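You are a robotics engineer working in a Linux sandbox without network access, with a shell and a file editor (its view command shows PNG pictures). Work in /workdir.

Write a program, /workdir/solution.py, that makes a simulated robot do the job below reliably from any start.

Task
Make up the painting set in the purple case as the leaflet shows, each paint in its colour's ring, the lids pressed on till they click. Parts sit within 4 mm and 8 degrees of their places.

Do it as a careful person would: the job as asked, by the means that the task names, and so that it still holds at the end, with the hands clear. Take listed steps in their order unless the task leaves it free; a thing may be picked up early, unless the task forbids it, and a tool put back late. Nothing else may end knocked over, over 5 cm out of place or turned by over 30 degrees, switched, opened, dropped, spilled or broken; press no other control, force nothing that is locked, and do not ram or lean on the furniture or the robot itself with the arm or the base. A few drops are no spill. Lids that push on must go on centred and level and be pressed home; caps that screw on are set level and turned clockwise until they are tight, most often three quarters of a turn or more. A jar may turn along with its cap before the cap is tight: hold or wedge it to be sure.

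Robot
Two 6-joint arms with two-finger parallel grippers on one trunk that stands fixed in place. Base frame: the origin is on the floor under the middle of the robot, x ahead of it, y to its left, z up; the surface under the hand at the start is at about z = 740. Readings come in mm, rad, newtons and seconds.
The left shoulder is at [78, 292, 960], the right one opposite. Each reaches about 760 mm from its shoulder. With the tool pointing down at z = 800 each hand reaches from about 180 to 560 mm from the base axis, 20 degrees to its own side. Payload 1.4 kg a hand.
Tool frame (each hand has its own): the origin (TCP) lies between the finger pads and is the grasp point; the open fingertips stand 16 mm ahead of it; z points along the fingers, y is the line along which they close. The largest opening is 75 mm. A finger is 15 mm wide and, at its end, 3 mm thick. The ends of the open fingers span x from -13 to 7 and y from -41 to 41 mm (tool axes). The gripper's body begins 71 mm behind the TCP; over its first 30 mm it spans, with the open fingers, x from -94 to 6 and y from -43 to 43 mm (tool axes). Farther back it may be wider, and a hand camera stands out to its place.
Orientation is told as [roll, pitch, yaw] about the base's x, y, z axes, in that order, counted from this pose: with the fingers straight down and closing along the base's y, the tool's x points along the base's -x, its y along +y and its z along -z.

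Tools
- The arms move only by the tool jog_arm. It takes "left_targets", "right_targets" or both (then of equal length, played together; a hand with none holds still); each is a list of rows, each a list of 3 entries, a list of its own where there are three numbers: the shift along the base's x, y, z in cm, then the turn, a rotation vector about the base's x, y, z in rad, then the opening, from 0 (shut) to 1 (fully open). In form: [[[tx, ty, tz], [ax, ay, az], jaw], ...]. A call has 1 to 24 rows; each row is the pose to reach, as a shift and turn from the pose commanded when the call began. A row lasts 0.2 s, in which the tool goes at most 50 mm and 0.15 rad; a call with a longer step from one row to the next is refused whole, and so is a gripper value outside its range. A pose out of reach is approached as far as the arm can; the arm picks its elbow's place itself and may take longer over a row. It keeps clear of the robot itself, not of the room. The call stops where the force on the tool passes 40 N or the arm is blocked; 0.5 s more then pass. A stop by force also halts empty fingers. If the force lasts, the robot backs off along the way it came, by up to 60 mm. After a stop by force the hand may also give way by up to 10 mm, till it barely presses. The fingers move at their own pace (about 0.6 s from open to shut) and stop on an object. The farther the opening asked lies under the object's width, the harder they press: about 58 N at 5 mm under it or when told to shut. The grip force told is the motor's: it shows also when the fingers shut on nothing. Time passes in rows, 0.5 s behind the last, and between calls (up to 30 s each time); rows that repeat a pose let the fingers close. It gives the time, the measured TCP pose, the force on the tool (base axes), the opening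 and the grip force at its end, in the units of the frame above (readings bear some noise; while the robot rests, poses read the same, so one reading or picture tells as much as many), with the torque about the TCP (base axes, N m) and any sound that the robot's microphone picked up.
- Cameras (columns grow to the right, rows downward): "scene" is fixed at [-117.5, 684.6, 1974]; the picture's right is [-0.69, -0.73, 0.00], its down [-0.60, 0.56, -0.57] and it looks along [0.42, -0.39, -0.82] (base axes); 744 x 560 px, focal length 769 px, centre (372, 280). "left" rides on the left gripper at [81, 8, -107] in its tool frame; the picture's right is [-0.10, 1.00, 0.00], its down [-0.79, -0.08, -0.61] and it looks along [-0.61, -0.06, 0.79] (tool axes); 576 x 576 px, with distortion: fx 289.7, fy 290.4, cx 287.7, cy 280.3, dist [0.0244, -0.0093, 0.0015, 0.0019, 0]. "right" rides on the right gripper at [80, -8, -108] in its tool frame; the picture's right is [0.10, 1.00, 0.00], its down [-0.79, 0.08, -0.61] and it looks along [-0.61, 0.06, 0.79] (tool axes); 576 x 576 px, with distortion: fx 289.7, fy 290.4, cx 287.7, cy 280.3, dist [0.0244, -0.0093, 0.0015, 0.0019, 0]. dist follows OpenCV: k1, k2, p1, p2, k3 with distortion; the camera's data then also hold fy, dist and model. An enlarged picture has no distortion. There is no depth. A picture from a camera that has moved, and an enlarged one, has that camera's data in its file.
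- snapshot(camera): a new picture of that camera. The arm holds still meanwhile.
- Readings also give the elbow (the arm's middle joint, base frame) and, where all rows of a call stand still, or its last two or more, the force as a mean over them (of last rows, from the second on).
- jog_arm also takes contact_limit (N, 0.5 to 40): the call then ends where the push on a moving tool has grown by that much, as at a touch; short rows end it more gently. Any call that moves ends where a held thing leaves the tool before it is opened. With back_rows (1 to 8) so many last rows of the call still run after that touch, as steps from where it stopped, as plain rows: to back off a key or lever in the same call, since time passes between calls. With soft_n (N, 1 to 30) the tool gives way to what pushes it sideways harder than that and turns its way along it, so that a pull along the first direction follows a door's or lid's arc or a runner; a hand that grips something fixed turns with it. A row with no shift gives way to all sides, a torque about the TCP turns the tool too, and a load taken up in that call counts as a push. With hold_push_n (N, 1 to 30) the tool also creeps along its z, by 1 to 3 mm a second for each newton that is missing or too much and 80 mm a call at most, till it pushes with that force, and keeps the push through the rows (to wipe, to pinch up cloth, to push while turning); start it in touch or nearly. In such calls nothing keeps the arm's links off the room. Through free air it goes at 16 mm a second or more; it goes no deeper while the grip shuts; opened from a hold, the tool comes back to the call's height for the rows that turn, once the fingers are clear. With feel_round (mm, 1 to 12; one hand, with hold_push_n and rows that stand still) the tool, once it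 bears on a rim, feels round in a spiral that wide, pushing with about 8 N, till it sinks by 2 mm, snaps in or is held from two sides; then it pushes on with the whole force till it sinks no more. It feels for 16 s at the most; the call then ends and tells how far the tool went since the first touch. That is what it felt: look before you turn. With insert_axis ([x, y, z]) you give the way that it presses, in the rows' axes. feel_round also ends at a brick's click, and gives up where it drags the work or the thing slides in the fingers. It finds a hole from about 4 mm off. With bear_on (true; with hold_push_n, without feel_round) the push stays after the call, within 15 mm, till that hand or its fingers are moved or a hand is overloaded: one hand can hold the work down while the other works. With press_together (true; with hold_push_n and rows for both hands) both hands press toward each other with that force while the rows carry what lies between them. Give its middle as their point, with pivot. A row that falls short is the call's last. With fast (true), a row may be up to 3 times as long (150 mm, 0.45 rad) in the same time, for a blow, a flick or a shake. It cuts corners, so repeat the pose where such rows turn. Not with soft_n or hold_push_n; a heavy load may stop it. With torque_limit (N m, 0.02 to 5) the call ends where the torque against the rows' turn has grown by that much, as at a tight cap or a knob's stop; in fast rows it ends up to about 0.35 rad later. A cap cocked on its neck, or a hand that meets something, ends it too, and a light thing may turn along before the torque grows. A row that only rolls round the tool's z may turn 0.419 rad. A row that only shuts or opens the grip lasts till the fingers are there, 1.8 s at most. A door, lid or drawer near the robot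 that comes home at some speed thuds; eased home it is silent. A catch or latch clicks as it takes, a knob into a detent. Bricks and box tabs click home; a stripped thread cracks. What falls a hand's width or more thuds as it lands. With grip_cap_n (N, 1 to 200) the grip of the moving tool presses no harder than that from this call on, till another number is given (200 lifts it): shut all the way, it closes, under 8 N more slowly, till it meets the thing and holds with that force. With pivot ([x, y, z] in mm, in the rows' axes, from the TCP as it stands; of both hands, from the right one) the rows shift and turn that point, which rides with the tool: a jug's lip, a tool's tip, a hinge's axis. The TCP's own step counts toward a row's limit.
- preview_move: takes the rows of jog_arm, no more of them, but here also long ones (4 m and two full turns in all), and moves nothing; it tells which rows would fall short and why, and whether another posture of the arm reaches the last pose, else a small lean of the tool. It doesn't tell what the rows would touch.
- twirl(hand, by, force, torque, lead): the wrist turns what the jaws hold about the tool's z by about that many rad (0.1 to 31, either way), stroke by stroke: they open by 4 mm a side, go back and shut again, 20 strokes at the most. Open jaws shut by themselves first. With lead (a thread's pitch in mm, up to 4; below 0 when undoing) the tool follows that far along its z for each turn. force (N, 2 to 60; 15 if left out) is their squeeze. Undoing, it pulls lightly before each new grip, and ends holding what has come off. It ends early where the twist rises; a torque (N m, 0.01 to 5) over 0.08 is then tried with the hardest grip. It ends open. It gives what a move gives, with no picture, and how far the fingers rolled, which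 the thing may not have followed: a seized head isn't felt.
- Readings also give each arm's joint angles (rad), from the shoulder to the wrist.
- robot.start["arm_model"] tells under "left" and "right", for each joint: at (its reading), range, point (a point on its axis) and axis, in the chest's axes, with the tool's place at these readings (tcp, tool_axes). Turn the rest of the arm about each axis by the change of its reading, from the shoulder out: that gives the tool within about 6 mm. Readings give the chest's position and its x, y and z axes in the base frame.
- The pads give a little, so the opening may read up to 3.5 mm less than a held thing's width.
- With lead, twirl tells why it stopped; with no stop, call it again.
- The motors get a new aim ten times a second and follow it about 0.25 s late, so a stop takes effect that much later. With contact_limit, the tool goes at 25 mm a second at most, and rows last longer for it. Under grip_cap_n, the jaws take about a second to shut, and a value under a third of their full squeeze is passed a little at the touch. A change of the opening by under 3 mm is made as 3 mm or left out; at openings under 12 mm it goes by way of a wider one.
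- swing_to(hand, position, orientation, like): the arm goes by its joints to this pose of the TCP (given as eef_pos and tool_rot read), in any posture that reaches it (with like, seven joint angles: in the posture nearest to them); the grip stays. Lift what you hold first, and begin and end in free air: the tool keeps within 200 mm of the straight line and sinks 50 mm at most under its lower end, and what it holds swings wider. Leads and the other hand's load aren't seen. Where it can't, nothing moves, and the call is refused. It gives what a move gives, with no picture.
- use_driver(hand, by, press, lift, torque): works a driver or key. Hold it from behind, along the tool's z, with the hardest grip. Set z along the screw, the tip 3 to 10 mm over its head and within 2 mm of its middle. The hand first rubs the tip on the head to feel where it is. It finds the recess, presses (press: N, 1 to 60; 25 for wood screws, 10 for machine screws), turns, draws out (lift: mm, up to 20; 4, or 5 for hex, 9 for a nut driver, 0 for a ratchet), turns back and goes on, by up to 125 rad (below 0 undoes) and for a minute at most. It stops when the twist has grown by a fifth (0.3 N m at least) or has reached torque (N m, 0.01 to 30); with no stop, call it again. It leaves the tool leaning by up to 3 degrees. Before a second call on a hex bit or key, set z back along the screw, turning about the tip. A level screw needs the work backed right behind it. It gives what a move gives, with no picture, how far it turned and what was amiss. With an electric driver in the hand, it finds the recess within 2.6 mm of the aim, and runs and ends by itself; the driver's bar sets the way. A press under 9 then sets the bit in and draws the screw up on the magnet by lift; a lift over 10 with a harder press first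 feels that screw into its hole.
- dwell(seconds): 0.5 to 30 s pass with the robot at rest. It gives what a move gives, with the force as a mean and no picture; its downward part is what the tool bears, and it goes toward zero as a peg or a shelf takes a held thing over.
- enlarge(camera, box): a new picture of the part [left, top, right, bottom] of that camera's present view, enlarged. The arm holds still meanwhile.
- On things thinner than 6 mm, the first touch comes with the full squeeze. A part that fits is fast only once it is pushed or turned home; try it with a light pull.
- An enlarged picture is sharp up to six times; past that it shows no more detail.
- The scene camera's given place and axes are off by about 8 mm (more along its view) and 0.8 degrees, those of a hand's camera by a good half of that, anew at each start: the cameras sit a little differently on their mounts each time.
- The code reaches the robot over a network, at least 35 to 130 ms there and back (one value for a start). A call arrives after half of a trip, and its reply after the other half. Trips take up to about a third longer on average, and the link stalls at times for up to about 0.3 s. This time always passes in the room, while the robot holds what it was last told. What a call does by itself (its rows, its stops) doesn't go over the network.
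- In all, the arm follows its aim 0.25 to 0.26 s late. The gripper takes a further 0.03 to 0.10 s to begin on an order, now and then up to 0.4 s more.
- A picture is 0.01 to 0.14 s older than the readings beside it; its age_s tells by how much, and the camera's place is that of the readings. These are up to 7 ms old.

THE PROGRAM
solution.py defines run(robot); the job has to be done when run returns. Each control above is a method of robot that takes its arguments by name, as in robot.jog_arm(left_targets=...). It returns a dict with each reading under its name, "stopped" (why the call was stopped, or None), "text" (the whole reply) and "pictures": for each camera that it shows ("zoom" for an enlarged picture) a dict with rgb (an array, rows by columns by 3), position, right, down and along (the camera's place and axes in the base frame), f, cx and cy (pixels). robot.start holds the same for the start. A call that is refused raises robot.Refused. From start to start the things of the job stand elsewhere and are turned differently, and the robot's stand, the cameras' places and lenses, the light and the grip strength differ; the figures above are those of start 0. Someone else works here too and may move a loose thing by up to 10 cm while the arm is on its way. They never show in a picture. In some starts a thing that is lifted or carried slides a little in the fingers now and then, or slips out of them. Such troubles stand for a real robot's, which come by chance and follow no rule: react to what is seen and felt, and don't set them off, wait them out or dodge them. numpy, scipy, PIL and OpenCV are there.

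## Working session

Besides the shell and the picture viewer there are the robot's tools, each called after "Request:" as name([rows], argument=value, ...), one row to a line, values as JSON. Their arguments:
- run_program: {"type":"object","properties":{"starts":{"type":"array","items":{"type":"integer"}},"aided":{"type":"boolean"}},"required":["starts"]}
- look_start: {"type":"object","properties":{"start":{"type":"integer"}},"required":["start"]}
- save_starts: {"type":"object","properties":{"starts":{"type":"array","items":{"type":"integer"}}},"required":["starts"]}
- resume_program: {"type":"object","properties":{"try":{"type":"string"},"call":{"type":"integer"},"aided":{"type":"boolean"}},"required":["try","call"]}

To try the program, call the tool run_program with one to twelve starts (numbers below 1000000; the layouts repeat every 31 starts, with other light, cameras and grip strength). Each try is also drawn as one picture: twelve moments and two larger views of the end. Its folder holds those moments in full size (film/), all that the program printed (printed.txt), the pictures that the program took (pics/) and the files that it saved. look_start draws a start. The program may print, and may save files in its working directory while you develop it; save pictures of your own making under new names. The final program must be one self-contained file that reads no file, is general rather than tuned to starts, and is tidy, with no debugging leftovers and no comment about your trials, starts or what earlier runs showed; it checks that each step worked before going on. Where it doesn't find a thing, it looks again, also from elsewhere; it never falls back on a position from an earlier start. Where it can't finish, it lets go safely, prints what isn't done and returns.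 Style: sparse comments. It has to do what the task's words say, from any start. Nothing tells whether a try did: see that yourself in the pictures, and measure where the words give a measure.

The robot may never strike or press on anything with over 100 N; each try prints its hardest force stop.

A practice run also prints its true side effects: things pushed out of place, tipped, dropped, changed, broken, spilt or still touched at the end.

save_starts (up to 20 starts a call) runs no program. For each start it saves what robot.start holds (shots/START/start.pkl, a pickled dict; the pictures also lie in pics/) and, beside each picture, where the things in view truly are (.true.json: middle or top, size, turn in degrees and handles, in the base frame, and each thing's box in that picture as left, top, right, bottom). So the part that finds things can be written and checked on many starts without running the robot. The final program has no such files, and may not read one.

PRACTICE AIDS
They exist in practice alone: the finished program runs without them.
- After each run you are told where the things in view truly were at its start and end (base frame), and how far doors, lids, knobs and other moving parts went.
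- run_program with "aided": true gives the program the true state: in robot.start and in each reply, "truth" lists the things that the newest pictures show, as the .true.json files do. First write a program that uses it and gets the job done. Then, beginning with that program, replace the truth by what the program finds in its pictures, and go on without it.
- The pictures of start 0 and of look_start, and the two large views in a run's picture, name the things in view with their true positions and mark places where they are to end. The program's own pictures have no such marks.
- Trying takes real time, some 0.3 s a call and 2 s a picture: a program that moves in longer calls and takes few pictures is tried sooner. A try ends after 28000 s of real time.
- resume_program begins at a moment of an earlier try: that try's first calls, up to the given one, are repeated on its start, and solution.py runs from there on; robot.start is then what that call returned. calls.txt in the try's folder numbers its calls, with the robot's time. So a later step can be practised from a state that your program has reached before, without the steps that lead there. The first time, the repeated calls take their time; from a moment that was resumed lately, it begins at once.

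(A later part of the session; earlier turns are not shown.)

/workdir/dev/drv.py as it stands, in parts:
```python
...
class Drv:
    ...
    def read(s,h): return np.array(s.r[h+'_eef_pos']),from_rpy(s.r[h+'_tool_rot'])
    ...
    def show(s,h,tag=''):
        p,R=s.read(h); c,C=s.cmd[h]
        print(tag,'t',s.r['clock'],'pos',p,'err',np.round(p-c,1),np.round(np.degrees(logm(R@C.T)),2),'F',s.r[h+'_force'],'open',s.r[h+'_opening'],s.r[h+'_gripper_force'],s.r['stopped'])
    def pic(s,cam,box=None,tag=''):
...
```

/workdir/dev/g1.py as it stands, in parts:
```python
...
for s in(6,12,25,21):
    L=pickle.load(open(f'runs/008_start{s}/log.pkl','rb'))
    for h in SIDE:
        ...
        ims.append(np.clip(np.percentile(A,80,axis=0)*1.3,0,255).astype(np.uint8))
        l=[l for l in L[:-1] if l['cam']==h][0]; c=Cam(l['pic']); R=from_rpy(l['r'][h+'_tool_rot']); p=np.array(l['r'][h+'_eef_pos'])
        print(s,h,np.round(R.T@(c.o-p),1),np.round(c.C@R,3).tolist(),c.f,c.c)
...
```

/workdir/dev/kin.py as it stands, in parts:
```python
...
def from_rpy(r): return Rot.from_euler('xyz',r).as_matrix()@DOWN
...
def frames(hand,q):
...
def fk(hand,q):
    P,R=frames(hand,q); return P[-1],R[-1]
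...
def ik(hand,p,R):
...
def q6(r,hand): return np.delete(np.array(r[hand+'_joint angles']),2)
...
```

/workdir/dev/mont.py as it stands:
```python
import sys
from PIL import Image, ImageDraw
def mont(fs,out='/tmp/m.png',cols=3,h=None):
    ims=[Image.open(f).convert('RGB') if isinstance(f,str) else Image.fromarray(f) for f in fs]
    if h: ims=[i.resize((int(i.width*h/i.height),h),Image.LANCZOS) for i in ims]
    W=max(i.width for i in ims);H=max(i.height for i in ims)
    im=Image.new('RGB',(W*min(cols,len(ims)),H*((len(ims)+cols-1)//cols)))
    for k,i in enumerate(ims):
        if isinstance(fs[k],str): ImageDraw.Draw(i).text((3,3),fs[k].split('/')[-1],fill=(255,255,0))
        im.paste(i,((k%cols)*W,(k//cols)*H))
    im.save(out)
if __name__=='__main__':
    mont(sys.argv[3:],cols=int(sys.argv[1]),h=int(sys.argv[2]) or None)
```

View /tmp/m.png

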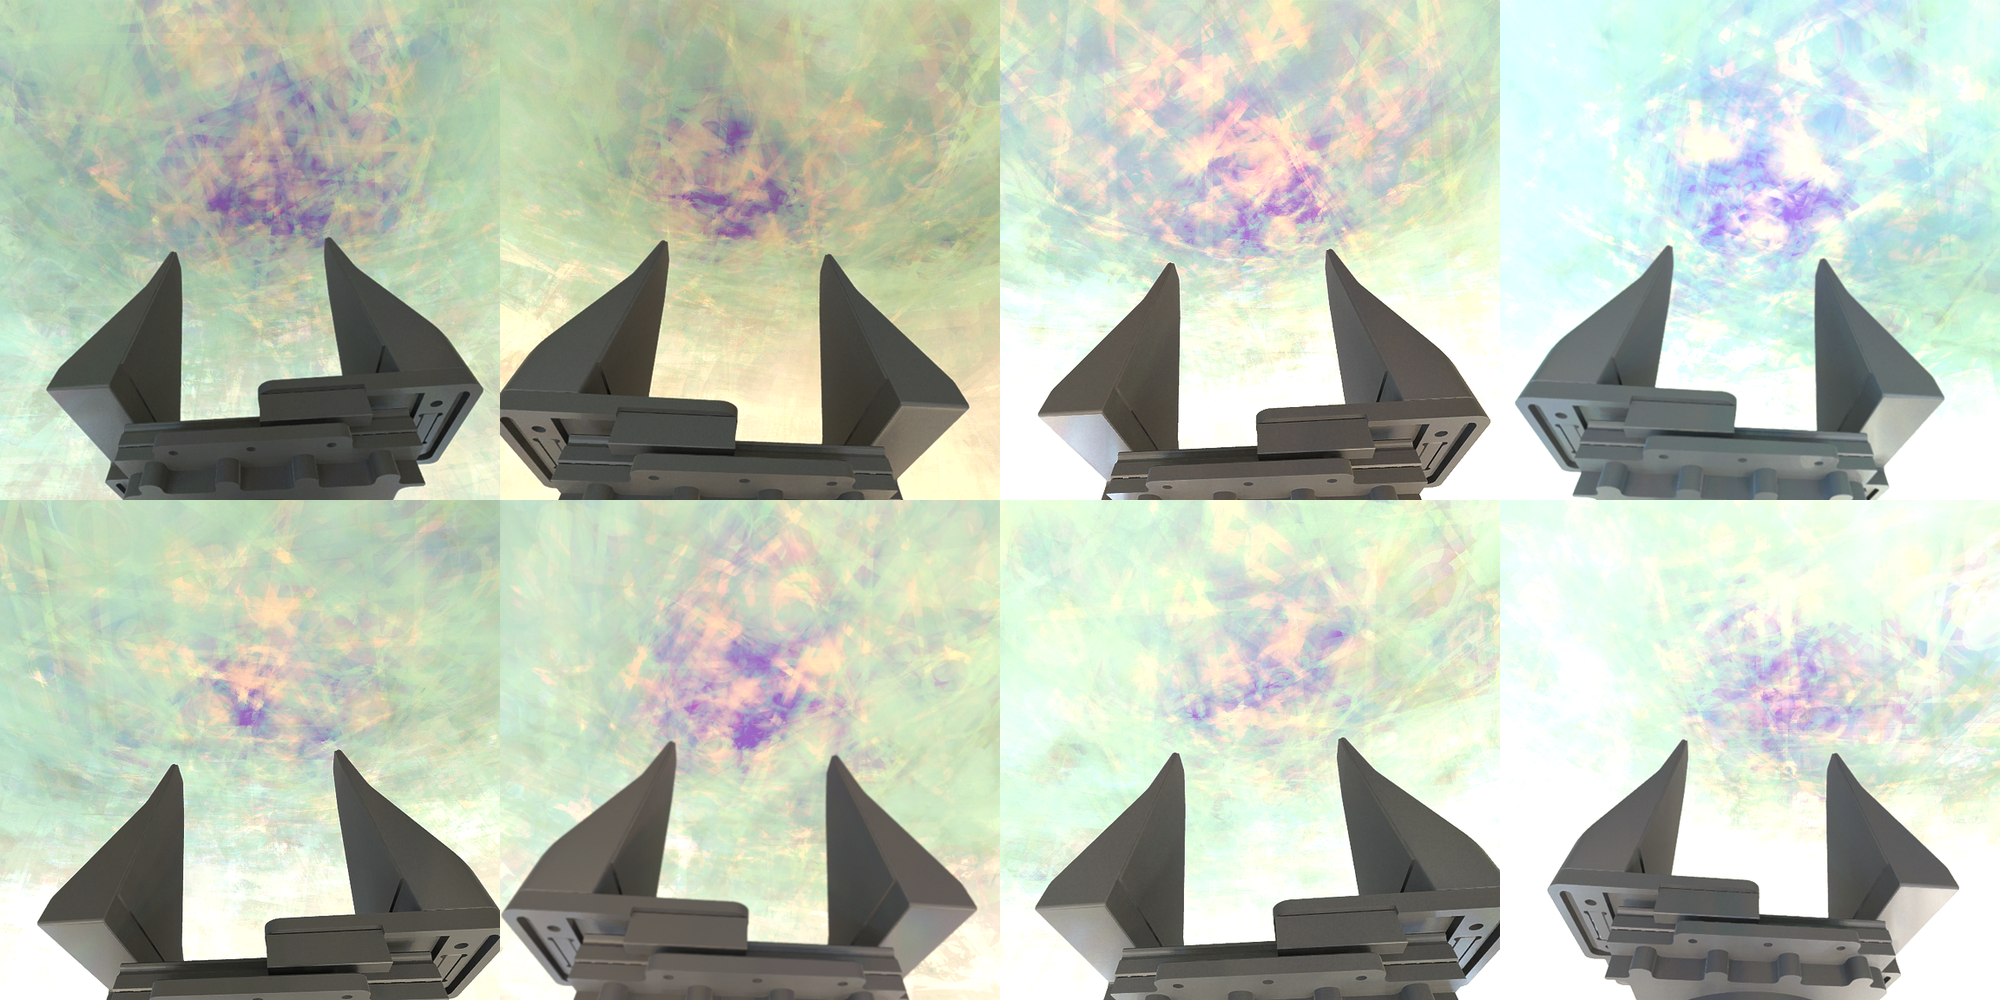

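```bash
cd /workdir; cat > dev/mkshapes.py <<'E'
import sys,pickle; sys.path.insert(0,'dev')
import numpy as np, cv2
P=pickle.load(open('dev/pockets.pkl','rb'))
C=dict(star=(-68,3),butterfly=(0,3),daisy=(68,3),frog=(-68,-60),heart=(0,-60),paw=(68,-60))
for k,c in C.items():
    Q=P[k]; m=cv2.moments(Q.astype(np.float32)); 
    A=cv2.approxPolyDP((Q-c).astype(np.float32),.13,True)[:,0]
    print(k,len(A),round(m['m10']/m['m00'],2),round(m['m01']/m['m00'],2))
Q=P['slotR']
for lo,hi in((-85,-50),(0,30)):
    s=Q[(Q[:,1]>lo)&(Q[:,1]<hi)]; print(s[s[:,0]<128,0].mean(),s[s[:,0]>128,0].mean())
s=Q[(Q[:,0]>114)&(Q[:,0]<120)]; print(s[s[:,1]<-28,1].mean(),s[s[:,1]>-28,1].mean())
s=Q[(Q[:,0]>125)&(Q[:,0]<131)]; print(s[s[:,1]<-28,1].mean(),s[s[:,1]>-28,1].mean())
print(np.round(cv2.approxPolyDP((Q-[128,-28]).astype(np.float32),.2,True)[:,0],1).tolist())
E
python3 dev/mkshapes.py
```

```text
star 40 -68.03 2.99
butterfly 67 -0.04 2.97
daisy 56 67.99 2.94
frog 40 -68.0 -61.03
heart 33 -0.01 -61.03
paw 41 67.93 -60.99
122.1790374217141 133.73211868777588
122.2074025848789 133.73210796481175
-45.033343717604936 -11.039546581673108
-91.74459246404267 35.59399147950396
[[-4.599999904632568, 63.599998474121094], [-5.5, 63.20000076293945], [-5.699999809265137, 62.20000076293945], [-5.699999809265137, 17.700000762939453], [-6.0, 17.299999237060547], [-6.800000190734863, 16.899999618530273], [-14.399999618530273, 17.0], [-16.799999237060547, 16.5], [-19.0, 15.300000190734863], [-20.200000762939453, 13.699999809265137], [-20.899999618530273, 10.300000190734863], [-20.899999618530273, -11.199999809265137], [-19.299999237060547, -14.899999618530273], [-17.700000762939453, -15.699999809265137], [-16.799999237060547, -16.700000762939453], [-14.800000190734863, -17.0], [-6.800000190734863, -17.100000381469727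], [-6.0, -17.700000762939453], [-5.800000190734863, -27.600000381469727], [-5.800000190734863, -63.099998474121094], [-5.0, -63.599998474121094], [4.5, -63.900001525878906], [5.400000095367432, -63.5], [5.699999809265137, -62.599998474121094], [5.800000190734863, -17.600000381469727], [6.599999904632568, -17.0], [14.600000381469727, -17.0], [16.600000381469727, -16.700000762939453], [18.799999237060547, -15.5], [20.299999237060547, -13.600000381469727], [20.899999618530273, -10.199999809265137], [20.899999618530273, 10.800000190734863], [20.5, 12.800000190734863], [19.799999237060547, 14.100000381469727], [18.799999237060547, 15.300000190734863], [17.200000762939453, 16.399999618530273], [14.699999809265137, 16.799999237060547], [7.199999809265137, 16.799999237060547], [5.900000095367432, 17.5], [5.599999904632568, 62.900001525878906], [5.300000190734863, 63.29999923706055], [4.400000095367432, 63.599998474121094]]
```

```bash
mkdir -p /workdir/src; cd /workdir; python3 - <<'E'
import pickle,numpy as np,cv2,textwrap
P=pickle.load(open('dev/pockets.pkl','rb'))
C=dict(star=(-68,3),butterfly=(0,3),daisy=(68,3),frog=(-68,-61),heart=(0,-61),paw=(68,-61))
s='POCKETS = {\n'
for k,c in C.items():
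    A=cv2.approxPolyDP((P[k]-c).astype(np.float32),.12,True)[:,0]
    t=' '.join(str(int(round(v*10))) for v in A.ravel())
    L=textwrap.wrap(t,100)
    s+=f'    "{k}": """'+'\n        '.join(L)+'""",\n'
s+='}\n'
open('src/15_shapes.py','w').write('# Outlines about their middles, as x y pairs in tenths of a millimetre.\n'+s)
E
cat > src/10_base.py <<'E'
import numpy as np
import cv2
from scipy.optimize import least_squares
from scipy.spatial.transform import Rotation

TABLE = 740.0
SIDE = {"left": 1.0, "right": -1.0}
DOWN = np.diag([-1.0, 1.0, -1.0])
DEG = np.pi / 180
UP = np.array([0.0, 0.0, 1.0])


def rx(a):
    c, s = np.cos(a), np.sin(a)
    return np.array([[1, 0, 0], [0, c, -s], [0, s, c]])


def ry(a):
    c, s = np.cos(a), np.sin(a)
    return np.array([[c, 0, s], [0, 1, 0], [-s, 0, c]])


def rz(a):
    c, s = np.cos(a), np.sin(a)
    return np.array([[c, -s, 0], [s, c, 0], [0, 0, 1]])


def expm(v):
    return cv2.Rodrigues(np.asarray(v, float))[0]


def logm(R):
    return Rotation.from_matrix(R).as_rotvec()


def pose(p=(0, 0, 0), R=np.eye(3)):
    T = np.eye(4)
    T[:3, :3], T[:3, 3] = R, p
    return T


def flat(x, y, yaw=0.0, z=TABLE):
    return pose((x, y, z), rz(yaw))


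def inv(T):
    return pose(-T[:3, :3].T @ T[:3, 3], T[:3, :3].T)


def apply(T, P):
    return np.asarray(P) @ T[:3, :3].T + T[:3, 3]


def nudged(T, x):
    """T shifted by x[:3] and turned about its own origin by x[3:], both in the outer frame."""
    return pose(T[:3, 3] + x[:3], expm(x[3:]) @ T[:3, :3])


def between(A, B):
    return np.r_[B[:3, 3] - A[:3, 3], logm(B[:3, :3] @ A[:3, :3].T)]


def yaw_of(T):
    return np.arctan2(T[1, 0] - T[0, 1], T[0, 0] + T[1, 1])


def wrap(a, period=2 * np.pi):
    return (a + period / 2) % period - period / 2


def norm(v):
    return np.linalg.norm(v, axis=-1)


def unit(v):
    return v / (norm(v)[..., None] + 1e-12)


def lifted(P, z):
    return np.c_[P, np.broadcast_to(z, len(P))]


def circle(r, n=48):
    a = np.arange(n) * 2 * np.pi / n
    return r * np.c_[np.cos(a), np.sin(a)]


def resample(P, step):
    Q = np.r_[P, P[:1]]
    s = np.r_[0, np.cumsum(norm(np.diff(Q, axis=0)))]
    t = np.linspace(0, s[-1], int(round(s[-1] / step)), endpoint=False)
    return np.c_[np.interp(t, s, Q[:, 0]), np.interp(t, s, Q[:, 1])]


def outward(P):
    t = unit(np.roll(P, -1, 0) - np.roll(P, 1, 0))
    return np.c_[t[:, 1], -t[:, 0]]


def outline(text):
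    return np.array(text.split(), float).reshape(-1, 2) / 10


E
cat > src/20_view.py <<'E'


class View:
    """An undistorted picture. Camera poses are given apart from it, as frame-from-camera."""

    def __init__(self, picture):
        self.rgb = picture["rgb"]
        self.f = picture["f"]
        self.centre = np.array([picture["cx"], picture["cy"]]) - 0.5
        self.size = np.array(self.rgb.shape[1::-1])
        u, _, vt = np.linalg.svd(np.array([picture["right"], picture["down"], picture["along"]]).T)
        self.given = pose(picture["position"], u @ vt)
        self.smooth = cv2.GaussianBlur(self.rgb.astype(np.float32), (0, 0), 0.8)
        self.log = np.log(self.smooth + 10)
        self.hidden = np.zeros(self.rgb.shape[:2], np.uint8)

    def project(self, cam, P):
        v = (np.asarray(P) - cam[:3, 3]) @ cam[:3, :3]
        return self.f * v[..., :2] / np.maximum(v[..., 2:], 1e-3) + self.centre

    def rays(self, cam, u):
        u = np.asarray(u, float)
        return np.concatenate([(u - self.centre) / self.f, np.ones(u.shape[:-1] + (1,))], -1) @ cam[:3, :3].T

    def ground(self, cam, u, z):
        d = self.rays(cam, u)
        return cam[:3, 3] + d * (z - cam[2, 3]) / np.minimum(d[..., 2:], -1e-3)

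    def shows(self, u, margin=2):
        ok = ((u > margin) & (u < self.size - 1 - margin)).all(-1)
        i = np.where(ok[..., None], u, 0).astype(int)
        return ok & (self.hidden[i[..., 1], i[..., 0]] == 0)

    def hide(self, u, grow=0, mask=None):
        mask = self.hidden if mask is None else mask
        hull = cv2.convexHull(np.clip(u, -9000, 9000).round().astype(np.int32))
        cv2.fillConvexPoly(mask, hull, 1)
        if grow:
            cv2.polylines(mask, [hull], True, 1, int(2 * grow) + 1)

    def slopes(self, cam, P, n):
        """How far points move along the picture normals n per unit of their own shift."""
        v = (P - cam[:3, 3]) @ cam[:3, :3]
        g = np.c_[n, -(n * v[:, :2]).sum(1) / v[:, 2]] * self.f / v[:, 2:]
        return g @ cam[:3, :3].T

    def normals(self, cam, P, along, across):
        u = self.project(cam, P)
        t = unit(self.project(cam, P + 0.1 * along) - u)
        n = np.c_[t[:, 1], -t[:, 0]]
        side = ((self.project(cam, P + 0.1 * across) - u) * n).sum(1)
        return u, n * np.where(side < 0, -1, 1)[:, None]


def sample(image, u):
    u = np.clip(u, -1e4, 1e4).astype(np.float32)
    return cv2.remap(image, u[..., 0], u[..., 1], cv2.INTER_LINEAR, borderMode=cv2.BORDER_REPLICATE)


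def peak(g, k):
    i = np.arange(len(k))
    k = np.clip(k, 1, g.shape[1] - 2)
    a, b, c = g[i, k - 1], g[i, k], g[i, k + 1]
    return k + np.clip(0.5 * (a - c) / np.minimum(a - 2 * b + c, -1e-9), -1, 1)


def scan(view, u, n, reach, change):
    """Along each normal, the place where the log colour changes most in the given direction.

    Gives its offset in pixels, its strength and the log colours before and behind it."""
    s = np.arange(-reach - 3, reach + 3.1, 0.5)
    line = u[:, None] + s[None, :, None] * n[:, None]
    logs, values = sample(view.log, line), sample(view.smooth, line)
    step = ((logs[:, 6:] - logs[:, :-6]) * np.reshape(change, (-1, 1, 3))).sum(2)[:, 3:-3]
    k = (step * (1 - 0.35 * (s[6:-6] / reach) ** 2)).argmax(1)
    i = np.arange(len(k))
    sharp = norm(values[:, 2:] - values[:, :-2])
    near = abs(np.arange(sharp.shape[1]) - (k + 5)[:, None]) <= 3
    at = peak(sharp, (sharp * near).argmax(1))
    return s[0] + 0.5 * (at + 1), step[i, k], logs[i, k], logs[i, k + 12]


def purpleness(logs):
    return np.minimum(logs[..., 0], logs[..., 2]) - logs[..., 1]


def robust_step(J, r, prior, pull, scale):
    """One reweighted least-squares step for J x = r, with a prior that pulls toward x = pull."""
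    w = 1 / (1 + (r / (4 * scale)) ** 2)
    for _ in range(5):
        H = J.T @ (J * w[:, None]) / scale ** 2
        x = np.linalg.solve(H + prior, J.T @ (w * r) / scale ** 2 + prior @ pull)
        w = 1 / (1 + ((r - J @ x) / (1.5 * scale)) ** 2) ** 2
    return x, H, r - J @ x


def stiffness(mm, deg):
    return np.diag(1 / np.r_[np.broadcast_to(mm, 3), np.broadcast_to(deg, 3) * DEG] ** 2)
E
cat > src/30_case.py <<'E'


# The case in its own frame: x along the row of rings, y toward it, z from the table.
FLOOR, FOAM, RING, RIM = 8.0, 16.0, 16.3, 17.6
FIGURES = {"star": (-68, 3), "butterfly": (0, 3), "daisy": (68, 3),
           "frog": (-68, -61), "heart": (0, -61), "paw": (68, -61)}
PAINTS = {"red": (-112, 68), "yellow": (-56, 68), "green": (0, 68), "blue": (56, 68), "pink": (112, 68)}
SLOTS = {"slot 1": (-128, -28), "slot 2": (128, -28)}
COLOURS = {"red": (205, 50, 45), "yellow": (225, 185, 40), "green": (60, 155, 75), "blue": (60, 125, 195),
           "pink": (235, 130, 155), "wood": (170, 130, 75), "foam": (100, 55, 125)}
TINT = {k: np.log(np.add(c, 10.0)) - np.log(np.add(c, 10.0)).mean() for k, c in COLOURS.items()}


def slot_outline():
    a = np.linspace(0, np.pi / 2, 5)
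    quarter = np.r_[np.c_[15 + 6 * np.cos(a), 11 + 6 * np.sin(a)], [[5.75, 17], [5.75, 63.7]]]
    half = np.r_[quarter, quarter[::-1] * [-1, 1]]
    return np.r_[half, -half]


class CaseModel:
    GRID = 0.25

    def __init__(self):
        self.holes = {k: outline(POCKETS[k]) + c for k, c in FIGURES.items()}
        self.holes.update({k: slot_outline() + c for k, c in SLOTS.items()})
        self.holes.update({k: circle(15.7) + c for k, c in PAINTS.items()})
        cut = np.zeros((int(216 / self.GRID), int(328 / self.GRID)), np.uint8)
        for P in self.holes.values():
            cv2.fillPoly(cut, [np.round(self.cell(P) * 16).astype(np.int32)], 1, shift=4)
        self.inside = cv2.distanceTransform(cut, cv2.DIST_L2, 5) * self.GRID
        self.lips = {k: (resample(P, 2.5), outward(resample(P, 2.5))) for k, P in self.holes.items()}

    def cell(self, P):
        return (P[..., :2] + [164, 108]) / self.GRID - 0.5

    def depth_in_hole(self, P):
        return sample(self.inside, self.cell(P).reshape(-1, P.shape[-2], 2)).reshape(P.shape[:-1])

    def purple(self, P, eye):
        """Whether the foam is what shows at the points P of its top, seen from eye."""
        below = P + (P - eye) * (FOAM - FLOOR) / (eye[2] - FOAM)
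        ok = (abs(P[..., :2]) < [154, 98]).all(-1)
        ok &= (self.depth_in_hole(P) == 0) | (self.depth_in_hole(below) == 0)
        for c in PAINTS.values():
            ok &= abs(norm(P[..., :2] - c) - 19) > 3
        return ok

    def edges(self, eye, filled):
        """The foam's borders that show from eye: points, directions into the foam, colours beyond."""
        parts = [(lifted(circle(22, 40) + c, RING), circle(1, 40), k) for k, c in PAINTS.items()]
        for axis, half, length in ((0, 154, 98), (1, 98, 154)):
            for sign in (-1, 1):
                P = np.zeros((length // 2, 2))
                P[:, axis], P[:, 1 - axis] = sign * half, np.linspace(4 - length, length - 4, len(P))
                N = np.zeros_like(P)
                N[:, axis] = -sign
                parts.append((lifted(P, RIM if eye[axis] * sign > half else FOAM), N, "wood"))
        for name, (P, N) in self.lips.items():
            if name in filled or name in PAINTS:
                continue
            far = ((P - eye[:2]) * N).sum(1) > 0
            z = np.where(far, FLOOR, FOAM)
            other = lifted(P, z) + (lifted(P, z) - eye) * ((FOAM + FLOOR - 2 * z) / (z - eye[2]))[:, None]
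            ok = self.depth_in_hole(other - lifted(N, 0)) > 1
            parts.append((lifted(P, z)[ok], N[ok], "wood"))
        return (np.concatenate([p[0] for p in parts]), lifted(np.concatenate([p[1] for p in parts]), 0),
                np.concatenate([np.tile(TINT[p[2]], (len(p[0]), 1)) for p in parts]))


CASE = CaseModel()


def align_case_roughly(view, cam, prior):
    """Brings the camera's pose in the case's frame near by matching blurred maps of purple."""
    seen = np.clip((purpleness(view.log) - 0.12) / 0.16, 0, 1).astype(np.float32)
    first = cam
    X, Y = np.meshgrid(np.arange(-210, 211, 3.0), np.arange(-156, 157, 3.0))
    P = np.stack([X, Y, np.full_like(X, FOAM)], -1)
    for blur in (7, 7, 7, 4, 4, 4, 4, 2.5, 2.5, 2.5, 1.5, 1.5):
        u = view.project(cam, P)
        ok = view.shows(u).astype(np.float32)
        if ok.sum() < 300:
            break
        cover = cv2.GaussianBlur(ok, (0, 0), blur) + 1e-3
        have, want = [cv2.GaussianBlur(m * ok, (0, 0), blur) / cover
                      for m in (sample(seen, u), CASE.purple(P, cam[:3, 3]).astype(np.float32))]
        gy, gx = np.gradient((have + want) / 2, 3.0)
        use = (ok > 0) & (cover > 0.5)
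        d = P[use] - cam[:3, 3]
        g = np.c_[gx[use], gy[use], -(gx[use] * d[:, 0] + gy[use] * d[:, 1]) / d[:, 2]]
        x = robust_step(np.c_[g, np.cross(d, g)], (have - want)[use], prior * blur ** 2,
                        between(cam, first), 0.2)[0]
        cam = nudged(cam, x)
    return cam


def align_case(view, cam, prior, filled=(), reaches=(9, 6, 4, 3)):
    """Fits the camera's pose in the case's frame to the foam's borders.

    Gives the pose, its information matrix, and the count and share of the border points that agree."""
    first, H, good, share = cam, np.zeros((6, 6)), 0, 0.0
    for reach in reaches:
        P, N, beyond = CASE.edges(cam[:3, 3], filled)
        u, n = view.normals(cam, P, np.cross(UP, N), N)
        shown = view.shows(u) & view.shows(u + 3 * n) & view.shows(u - 3 * n)
        if shown.sum() < 20:
            return cam, H, 0, 0.0
        P, u, n, beyond = P[shown], u[shown], n[shown], beyond[shown]
        change = unit(TINT["foam"] - beyond)
        offset, strength, before, behind = scan(view, u, n, reach, change)
        ok = (strength > 0.1) & (purpleness(behind) > 0.08)
        ok &= (unit(before - before.mean(1, keepdims=True)) * unit(beyond)).sum(1) > 0.3
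        if ok.sum() < 20:
            return cam, H, 0, 0.0
        g = view.slopes(cam, P[ok], n[ok])
        x, H, r = robust_step(-np.c_[g, np.cross(P[ok] - cam[:3, 3], g)], offset[ok], prior,
                              between(cam, first), max(0.6, reach / 5))
        cam = nudged(cam, x)
        good = int((abs(r) < 1).sum())
        share = good / shown.sum()
    return cam, H / 4, good, share
E
cat > dev/build.py <<'E'
import glob,sys
def text(upto='99'):
    return ''.join(open(f).read() for f in sorted(glob.glob('/workdir/src/*.py')) if f.split('/')[-1][:2]<=upto)
if __name__=='__main__':
    open('/workdir/dev/core.py','w').write(text())
E
python3 dev/build.py; cat > dev/c1.py <<'E'
import sys,pickle,time; sys.path.insert(0,'dev')
from core import *
from kin import from_rpy,q6,fk
from mont import mont
def mask(v,h,r):
    tool=pose(r[h+'_eef_pos'],from_rpy(r[h+'_tool_rot'])); y=r[h+'_opening']/2
    for s in(-1,1):
        v.hide(v.project(v.given,apply(tool,[[7,s*y,16],[7,s*(y+3),16],[-10,s*y,16],[7,s*(y+28),-58],[-70,s*y,-58],[7,s*y,-58]])),16)
    v.hide(v.project(v.given,apply(tool,[[7,70,-55],[7,-70,-55],[7,70,-110],[7,-70,-110]])),16)
out={}
for s in(6,12,25,21):
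    L=pickle.load(open(f'runs/008_start{s}/log.pkl','rb')); T=L[-1]['truth'][0]
    case=flat(*T['centre'][:2],T['yaw']*DEG); ims=[]; out[s]=[]; t=time.time()
    for l in L[:-1]:
        v=View(l['pic']); h=l['cam']
        if h!='scene': mask(v,h,l['r'])
        cam=inv(case)@v.given
        cam=align_case_roughly(v,cam,stiffness(15,4))
        cam,H,good,share=align_case(v,cam,stiffness(10,3))
        out[s].append(dict(h=h,cam=cam,H=H,good=good,share=share,given=v.given,r=l['r'],case=case,cmd=l.get('cmd')))
        if share<.6 or len(out[s])%16==2:
            im=v.rgb.copy()
            for u in v.project(cam,CASE.edges(cam[:3,3],())[0]): cv2.circle(im,tuple((np.clip(u,-99,999)*16).round().astype(int)),12,(0,255,255),-1,cv2.LINE_AA,4)
            im[v.hidden>0]//=2; ims.append(im)
    print(s,round(time.time()-t,1),[round(o['share'],2) for o in out[s]])
    if s==12: mont(ims[:8],cols=4,h=500)
pickle.dump(out,open('dev/cal.pkl','wb'))
E
python3 dev/c1.py | sed 's/np.float64//g'
```

```text
6 7.5 [(0.92), (0.91), (0.81), (0.8), (0.86), (0.87), (0.89), (0.87), (0.73), (0.89), (0.88), (0.87), (0.7), (0.83), (0.83), (0.81), (0.87), (0.83), (0.87), (0.85), (0.82), (0.83), (0.87), (0.82), (0.83), (0.84), (0.82), (0.89), (0.8), (0.81), (0.84), (0.83), (0.8), (0.85), (0.78), (0.85), (0.93), (0.84), (0.83), (0.85), (0.8), (0.83), (0.86), (0.85), (0.81), (0.84), (0.87), (0.77), (0.7), (0.93), (0.8), (0.85), (0.87), (0.73), (0.91), (0.85), (0.81), (0.85), (0.82), (0.9), (0.83), (0.86), (0.81), (0.96), (0.8)]
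12 7.3 [(0.83), (0.83), (0.84), (0.9), (0.84), (0.91), (0.84), (0.89), (0.89), (0.82), (0.8), (0.81), (0.78), (0.84), (0.86), (0.92), (0.79), (0.88), (0.84), (0.83), (0.88), (0.84), (0.85), (0.9), (0.89), (0.88), (0.88), (0.78), (0.79), (0.89), (0.92), (0.84), (0.85), (0.74), (0.88), (0.87), (0.71), (0.86), (0.79), (0.83), (0.86), (0.88), (0.82), (0.83), (0.82), (0.77), (0.86), (0.82), (0.79), (0.78), (0.86), (0.81), (0.8), (0.83), (0.82), (0.87), (0.8), (0.83), (0.88), (0.84), (0.88), (0.94), (0.82), (0.82), (0.71)]
25 7.5 [(0.91), (0.89), (0.85), (0.85), (0.91), (0.93), (0.81), (0.84), (0.84), (0.86), (0.86), (0.83), (0.81), (0.85), (0.86), (0.83), (0.81), (0.84), (0.85), (0.89), (0.89), (0.88), (0.85), (0.83), (0.87), (0.83), (0.87), (0.88), (0.85), (0.88), (0.91), (0.85), (0.88), (0.9), (0.85), (0.85), (0.9), (0.96), (0.86), (0.88), (0.9), (0.83), (0.84), (0.89), (0.85), (0.92), (0.93), (0.89), (0.86), (0.84), (0.81), (0.82), (0.82), (0.87), (0.85), (0.9), (0.84), (0.85), (0.85), (0.86), (0.85), (0.87), (0.78), (0.88), (0.85)]
21 7.4 [(0.87), (0.79), (0.78), (0.83), (0.8), (0.79), (0.78), (0.79), (0.84), (0.84), (0.92), (0.91), (0.86), (0.83), (0.82), (0.85), (0.82), (0.84), (0.88), (0.88), (0.81), (0.73), (0.82), (0.84), (0.84), (0.75), (0.88), (0.77), (0.88), (0.91), (0.8), (0.89), (0.82), (0.86), (0.87), (0.92), (0.9), (0.89), (0.87), (0.95), (0.96), (0.86), (0.91), (0.78), (0.91), (0.93), (0.94), (0.89), (0.9), (0.81), (0.9), (0.8), (0.93), (0.84), (0.85), (0.85), (0.86), (0.89), (0.87), (0.85), (0.82), (0.9), (0.84), (0.84), (0.83)]
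```

View /tmp/m.png

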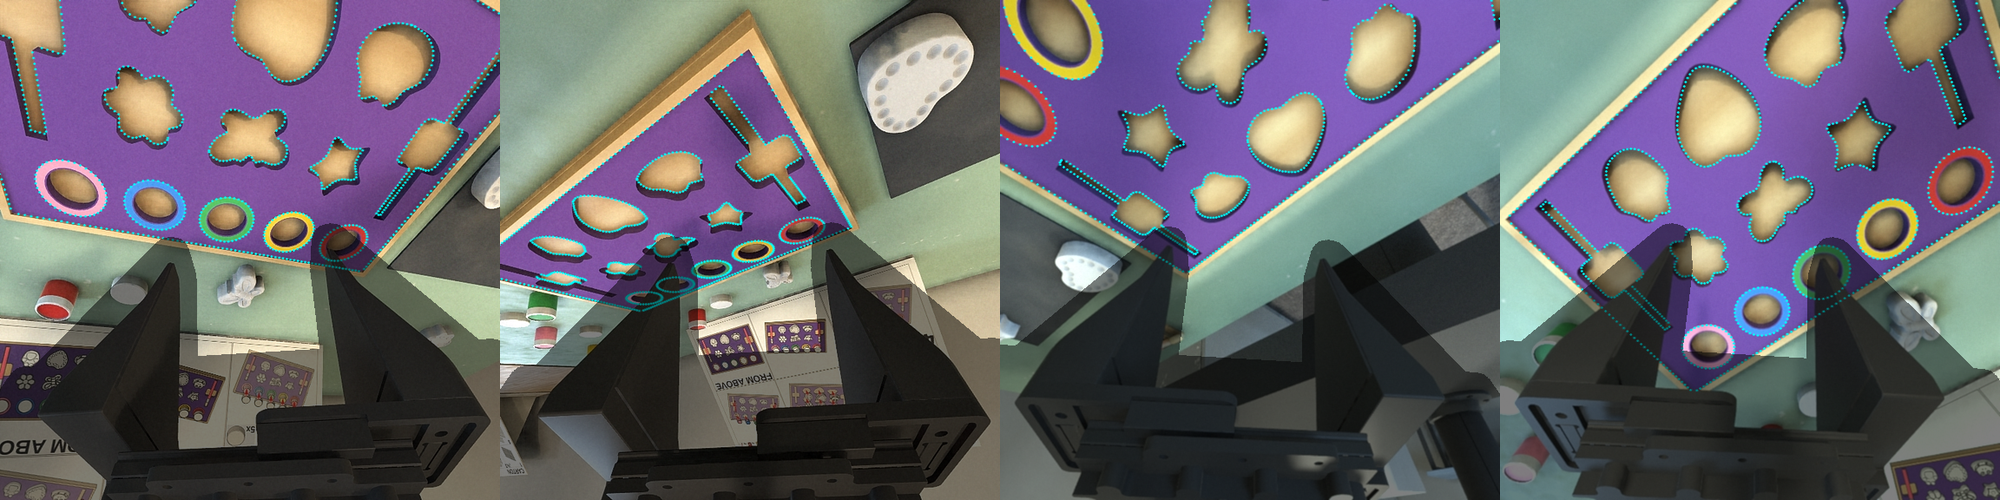

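```bash
cd /workdir; cat > dev/c2.py <<'E'
import sys,pickle,time; sys.path.insert(0,'dev')
from core import *
from kin import from_rpy,q6,fk,frames,ik
np.set_printoptions(suppress=True,precision=2,linewidth=170)
D=pickle.load(open('dev/cal.pkl','rb'))
for s,L in D.items():
  for h in SIDE:
    M=[o for o in L if o['h']==h]; E=[]
    for o in M:
        tool=pose(o['r'][h+'_eef_pos'],from_rpy(o['r'][h+'_tool_rot']))
        mount=inv(tool)@o['given']; true=o['case']@o['cam']@inv(mount)
        e=between(tool,true); R=tool[:3,:3]
        E.append(np.r_[e[:3],e[3:]/DEG,R.T@e[:3],R.T@e[3:]/DEG])
        if s==6 and h=='left' and len(E)<14: print(q6(o['r'],h),E[-1], np.sqrt(np.diag(np.linalg.inv(o['H'])))*[1,1,1,57,57,57])
    E=np.array(E); print(s,h,'mean',E.mean(0),'\n        std ',E.std(0))
E
python3 dev/c2.py
```

```text
[ 0.35  0.84  1.04  1.25  1.43 -1.43] [ 1.17 11.3   3.    1.77  3.15  0.37 10.76 -1.25 -4.56  3.36  1.08 -0.88] [0.28 0.45 0.45 0.11 0.07 0.04]
[0.65 0.78 1.26 0.93 1.95 1.16] [ 0.27 13.15 -1.23  2.8   3.8   0.4  -6.01 11.17  3.7  -4.16  1.81  1.35] [0.27 0.33 0.21 0.1  0.07 0.05]
[ 0.95  0.82  1.15  1.42  1.93 -1.07] [ 9.31 12.14  4.65  3.96  1.28  0.2  15.71  2.3   1.89  2.86  2.89  0.92] [0.54 0.82 0.2  0.16 0.1  0.04]
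[0.5  0.75 1.31 1.22 1.52 0.69] [ 3.59  9.72  6.51  2.43  3.47  0.11 -4.41  9.24 -6.71 -2.99  2.98 -0.36] [0.41 0.46 0.19 0.11 0.08 0.03]
[0.65 0.06 2.08 0.59 1.89 0.7 ] [-0.88 12.99 -3.56  2.85  3.68  0.37  1.   13.15  2.91 -3.07  3.32  1.15] [0.36 0.21 0.29 0.07 0.06 0.04]
[0.83 0.75 1.1  1.3  1.58 0.21] [ 6.97 14.75  4.28  4.    2.36  0.36  3.01 16.12 -3.97 -1.86  4.26 -0.31] [0.55 0.46 0.29 0.1  0.09 0.04]
[0.21 0.93 1.   1.36 1.53 1.2 ] [ 2.25  6.47  5.8   0.44  4.21  0.36 -6.12  2.42 -6.11 -3.74  1.98 -0.44] [0.64 0.55 0.17 0.13 0.16 0.04]
[ 0.81  1.01  0.89  1.38  1.68 -0.65] [ 6.54 13.85  5.6   3.38  2.03  0.09 13.84  8.01 -3.19  1.65  3.58  0.22] [0.47 0.63 0.17 0.15 0.11 0.04]
[ 0.42  0.32  1.79  0.98  1.58 -1.07] [ 0.35  9.56  2.08  1.86  3.36  0.06  9.49  1.15 -2.12  3.22  2.1   0.01] [0.44 1.07 0.54 0.2  0.12 0.07]
[ 0.11  0.63  1.51  1.32  1.02 -1.89] [ 3.5   6.34  5.36  0.71  3.08  0.15  2.71  0.12 -8.59  2.5  -0.51 -1.88] [0.11 0.27 0.32 0.06 0.05 0.04]
[ 0.95  0.6   1.33  1.2   1.69 -0.24] [ 6.58 15.12  3.04  4.29  1.87  0.15 11.57 12.06 -1.35  0.11  4.66  0.41] [0.7  0.57 0.41 0.12 0.12 0.05]
[ 0.74  0.83  1.28  1.09  1.72 -0.73] [ 5.01 13.58  4.76  3.25  2.32  0.19 13.55  6.54 -2.37  1.99  3.44  0.37] [0.47 0.54 0.15 0.14 0.12 0.04]
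[ 0.59 -0.02  2.24  0.3   1.65 -0.14] [-1.37 12.77 -6.45  3.05  3.53  0.16 11.78  8.14  1.26  0.12  4.64  0.56] [0.31 0.27 0.33 0.08 0.06 0.04]
6 left mean [ 2.7  11.51  1.94  2.48  3.17  0.24  4.03  5.66 -1.96 -0.46  2.4  -0.08] 
        std  [3.19 3.16 3.55 1.16 0.85 0.14 8.48 6.25 3.66 2.89 1.71 1.01]
6 right mean [-5.96  7.43 -2.05  3.01 -0.34  0.06 -2.4   7.23  2.35 -1.07 -1.3   0.25] 
        std  [2.66 2.01 3.42 0.41 0.75 0.59 5.86 3.31 2.96 1.96 1.76 0.67]
12 left mean [-1.23  5.01 -5.02  0.22  0.6   1.6   5.44  1.24  3.46 -0.12  0.21 -1.7 ] 
        std  [1.77 2.49 1.42 0.4  0.41 0.27 3.28 2.46 1.79 0.46 0.37 0.24]
12 right mean [  3.58 -11.1   -0.92  -4.28   2.07   3.66   6.4   -6.01  -0.7    0.86   2.28  -3.76] 
        std  [4.59 4.12 4.05 1.19 0.74 0.41 8.53 5.37 3.49 3.6  2.03 1.01]
25 left mean [ -9.12 -10.59  -3.59  -3.33  -2.25   0.75   2.44  -9.77   3.14   0.99  -2.09  -0.97] 
        std  [2.48 3.37 2.84 0.72 0.63 0.23 9.33 4.78 3.54 2.86 1.45 1.08]
25 right mean [ 1.54 -4.88 -3.64  0.47  2.31  0.04 -0.17 -3.37  3.85 -0.6   0.99 -0.17] 
        std  [1.46 2.6  2.27 0.91 0.45 0.39 3.13 2.95 2.96 1.78 1.41 0.48]
21 left mean [-0.82 -4.55 -5.59  1.14 -1.82 -0.98 -3.76 -4.15  6.08 -1.14  0.2   1.33] 
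        std  [3.55 2.44 2.23 0.4  0.4  0.29 1.79 1.38 1.67 0.88 1.43 0.22]
21 right mean [-2.2  -2.14  6.76 -2.22 -2.29  1.91  2.64 -4.51 -8.16  1.2  -0.99 -2.5 ] 
        std  [5.69 3.61 2.06 0.34 0.39 0.51 1.84 1.71 2.15 0.95 2.19 0.18]
```

```bash
cd /workdir; cat > dev/c3.py <<'E'
import sys,pickle,time; sys.path.insert(0,'dev')
from core import *
from kin import from_rpy,q6,fk,frames,ik
import kin
kin.LO-=1;kin.HI+=1
np.set_printoptions(suppress=True,precision=2,linewidth=190)
D=pickle.load(open('dev/cal.pkl','rb'))
def axes(h,Rs):
    s=SIDE[h]; return [-s*Rs[0][:,2],Rs[1][:,1],Rs[2][:,1],Rs[3][:,1],-s*Rs[4][:,0],-s*Rs[5][:,2]]
def grav(h,q):
    P,Rs=frames(h,q); A=axes(h,Rs)
    C=[(P[1]+P[2])/2,(P[2]+P[3])/2,(P[3]+P[4])/2,P[4]+Rs[4]@[0,0,20],P[4]+Rs[5]@[5,0,70]]; m=[1.2,1.0,.45,.4,.6]
    return np.array([sum(np.cross(C[k]-P[j],[0,0,-9.81*m[k]])@A[j] for k in range(5) if k+1>=j) for j in range(6)])/1000
def build(s,h):
    M=[o for o in D[s] if o['h']==h]; prev=None
    for o in M:
        tool=pose(o['r'][h+'_eef_pos'],from_rpy(o['r'][h+'_tool_rot'])); o['tool']=tool
        o['q']=q6(o['r'],h); o['mount']=inv(tool)@o['given']; o['g']=grav(h,o['q'])
        o['q']=ik(h,tool[:3,3],tool[:3,:3])
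        o['dir']=np.zeros(6) if prev is None else np.sign(o['q']-prev); prev=o['q']
        o['L']=np.linalg.cholesky(np.linalg.inv(np.linalg.inv(o['H'])+np.linalg.inv(stiffness(.1,.03)))).T
    return M[1:]
def res(x,M,h,mode,raw=False):
    out=[]
    for o in M:
        q=o['q']+x[:6]*DEG
        if 'g' in mode: q=q+x[15:21]*DEG*o['g']
        if 'd' in mode: q=q+x[21:27]*DEG*o['dir']
        if 's' in mode: q=q+x[27:33]*DEG*np.tanh(o['g']/.05)
        if 'k' in mode: q=q+x[33:39]*DEG*(o['q']-[.6,.6,1.4,1.1,1.57,0])
        T=pose(*fk(h,q))@nudged(o['mount'],np.r_[x[6:9],x[9:12]*DEG])
        if 'b' in mode: T=pose((60,300*SIDE[h],920))@pose((0,0,x[41]),expm([x[39]*DEG,x[40]*DEG,0]))@pose((-60,-300*SIDE[h],-920))@T
        e=between(o['cam'],inv(nudged(o['case'],np.r_[x[12:14],0,0,0,x[14]*DEG]))@T)
        if raw:
            t=o['cam']@inv(o['mount']); Rw=o['case'][:3,:3]
            e=between(t,nudged(o['cam'],e)@inv(o['mount'])); out.append(np.r_[Rw@e[:3],Rw@e[3:]/DEG])
        else: out.append(o['L']@e)
    if raw: return np.array(out)
    return np.r_[np.concatenate(out),x/np.r_[[3]*6,4,4,4,.6,.6,.6,.4,.4,.4,[1]*24,1,1,3]]
if __name__=='__main__':
  for s in D:
   for h in SIDE:
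    M=build(s,h)
    for mode in sys.argv[1:]:
        r=least_squares(res,np.zeros(42),args=(M,h,mode),loss='soft_l1'); x=r.x; E=res(x,M,h,mode,True)
        print(s,h,mode,'cost',round(r.cost),'rms',E.std(0),'off',x[:6],'mount',x[6:12])
        for c,a in(('g',15),('d',21),('s',27),('k',33),('b',39)):
            if c in mode: print('      ',c,x[a:a+6])
E
python3 dev/c3.py - gds
```

```text
6 left - cost 579 rms [0.84 0.9  0.83 0.24 0.25 0.15] off [-0.46 -0.01  1.07  3.05 -0.02 -0.14] mount [ 0.01 -0.55 -6.3  -0.42  0.4   0.06]
6 left gds cost 367 rms [0.62 0.87 0.78 0.31 0.16 0.13] off [-0.5  -0.67  0.29  3.46  0.08 -0.04] mount [ 0.54 -0.71 -3.74 -0.38  0.35  0.07]
       g [-0.    0.06  0.08  0.55 -1.37 -0.03]
       d [-0.08 -0.03  0.01  0.    0.01 -0.06]
       s [ 0.   -0.07  0.03  0.13  0.36  0.03]
6 right - cost 575 rms [0.77 0.82 1.23 0.21 0.14 0.21] off [-0.93  0.53  0.03 -3.16 -2.26 -0.52] mount [-2.93  2.04 -0.55 -0.22  0.36 -0.07]
6 right gds cost 435 rms [0.74 0.67 1.15 0.18 0.09 0.2 ] off [-0.95 -0.73  0.53 -3.25 -2.28 -0.62] mount [-2.76  2.05  1.07 -0.19  0.35 -0.05]
       g [ 0.    0.09 -0.04  0.35  0.65  0.01]
       d [-0.09 -0.06 -0.06 -0.01 -0.03  0.04]
       s [-0.   -0.08  0.06  0.1  -0.01 -0.27]
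12 left - cost 398 rms [0.55 0.63 1.01 0.21 0.16 0.18] off [-0.53  0.34  0.63 -0.28 -0.18  1.61] mount [ 3.41  0.05 -0.73 -0.11 -0.12 -0.1 ]
12 left gds cost 253 rms [0.48 0.32 0.99 0.14 0.15 0.12] off [-0.59 -0.2  -0.    0.04 -0.29  1.51] mount [ 4.04  0.15  0.93 -0.11 -0.23  0.02]
       g [-0.    0.05  0.08  0.19  0.87 -0.06]
       d [-0.12 -0.03 -0.02 -0.02 -0.02 -0.02]
       s [ 0.   -0.02 -0.    0.08  0.03  0.15]
12 right - cost 516 rms [0.78 0.78 1.04 0.24 0.26 0.11] off [ 0.38 -0.2   1.63  3.09  1.58 -3.62] mount [ 3.97  2.17 -5.38  0.05  0.27 -0.11]
12 right gds cost 370 rms [0.55 0.46 1.   0.23 0.14 0.09] off [ 0.39 -0.63  0.58  3.33  1.55 -3.53] mount [ 4.5   1.7  -3.56  0.07  0.16 -0.16]
       g [ 0.    0.05  0.15  0.29  0.9  -0.05]
       d [-0.07 -0.03  0.02  0.   -0.06 -0.04]
       s [ 0.   -0.07  0.06  0.16  0.    0.1 ]
25 left - cost 410 rms [0.88 0.61 0.86 0.19 0.14 0.11] off [ 0.71  0.45 -0.39 -3.89 -0.22  1.3 ] mount [ 2.26 -1.56  3.14  0.29 -0.17  0.14]
25 left gds cost 308 rms [0.82 0.54 0.74 0.1  0.11 0.11] off [ 0.77 -0.19  0.08 -3.67 -0.15  1.33] mount [ 2.62 -1.38  4.97  0.32 -0.27  0.12]
       g [-0.    0.06 -0.15  0.51  1.03 -0.04]
       d [-0.06 -0.02 -0.02 -0.   -0.04 -0.  ]
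       s [ 0.   -0.02  0.01  0.08 -0.04 -0.06]
25 right - cost 443 rms [0.99 0.78 0.98 0.28 0.33 0.12] off [-0.97  0.38  0.72  0.93 -2.09 -0.72] mount [-0.93 -1.28 -1.12  0.06 -0.17 -0.03]
25 right gds cost 315 rms [0.83 0.64 0.85 0.26 0.28 0.1 ] off [-1.15  0.22 -0.24  1.56 -2.16 -0.81] mount [-0.65 -0.95  1.65  0.12 -0.23 -0.01]
       g [-0.    0.02  0.06  0.26 -0.5   0.07]
       d [-0.09 -0.05 -0.01 -0.   -0.08 -0.02]
       s [ 0.    0.02 -0.03  0.11  0.14 -0.02]
21 left - cost 516 rms [0.77 0.86 1.22 0.38 0.29 0.16] off [ 0.45  0.7   0.26 -1.55  1.41 -0.86] mount [-3.83 -4.56 -0.88 -0.34  0.27  0.29]
21 left gds cost 404 rms [0.73 0.72 1.13 0.34 0.19 0.15] off [ 0.54 -0.43 -1.1  -1.27  1.41 -0.86] mount [-3.65 -4.57  2.61 -0.31  0.18  0.27]
       g [0.   0.07 0.34 0.   1.13 0.09]
       d [-0.05 -0.01  0.01  0.01 -0.   -0.03]
       s [ 0.   -0.05 -0.12  0.14  0.03  0.01]
21 right - cost 401 rms [0.69 0.85 0.77 0.19 0.15 0.14] off [ 1.28  0.19  0.26 -0.78  2.63 -1.95] mount [  3.21  -4.38 -10.25   0.15  -0.42   0.08]
21 right gds cost 273 rms [0.53 0.61 0.77 0.19 0.12 0.12] off [ 1.27 -0.39  0.05 -0.67  2.6  -1.95] mount [ 4.08 -4.53 -8.62  0.15 -0.5   0.07]
       g [0.   0.04 0.04 0.27 0.37 0.  ]
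       d [-0.11 -0.01 -0.    0.01 -0.09 -0.02]
       s [ 0.   -0.04  0.01  0.11 -0.01  0.03]
```

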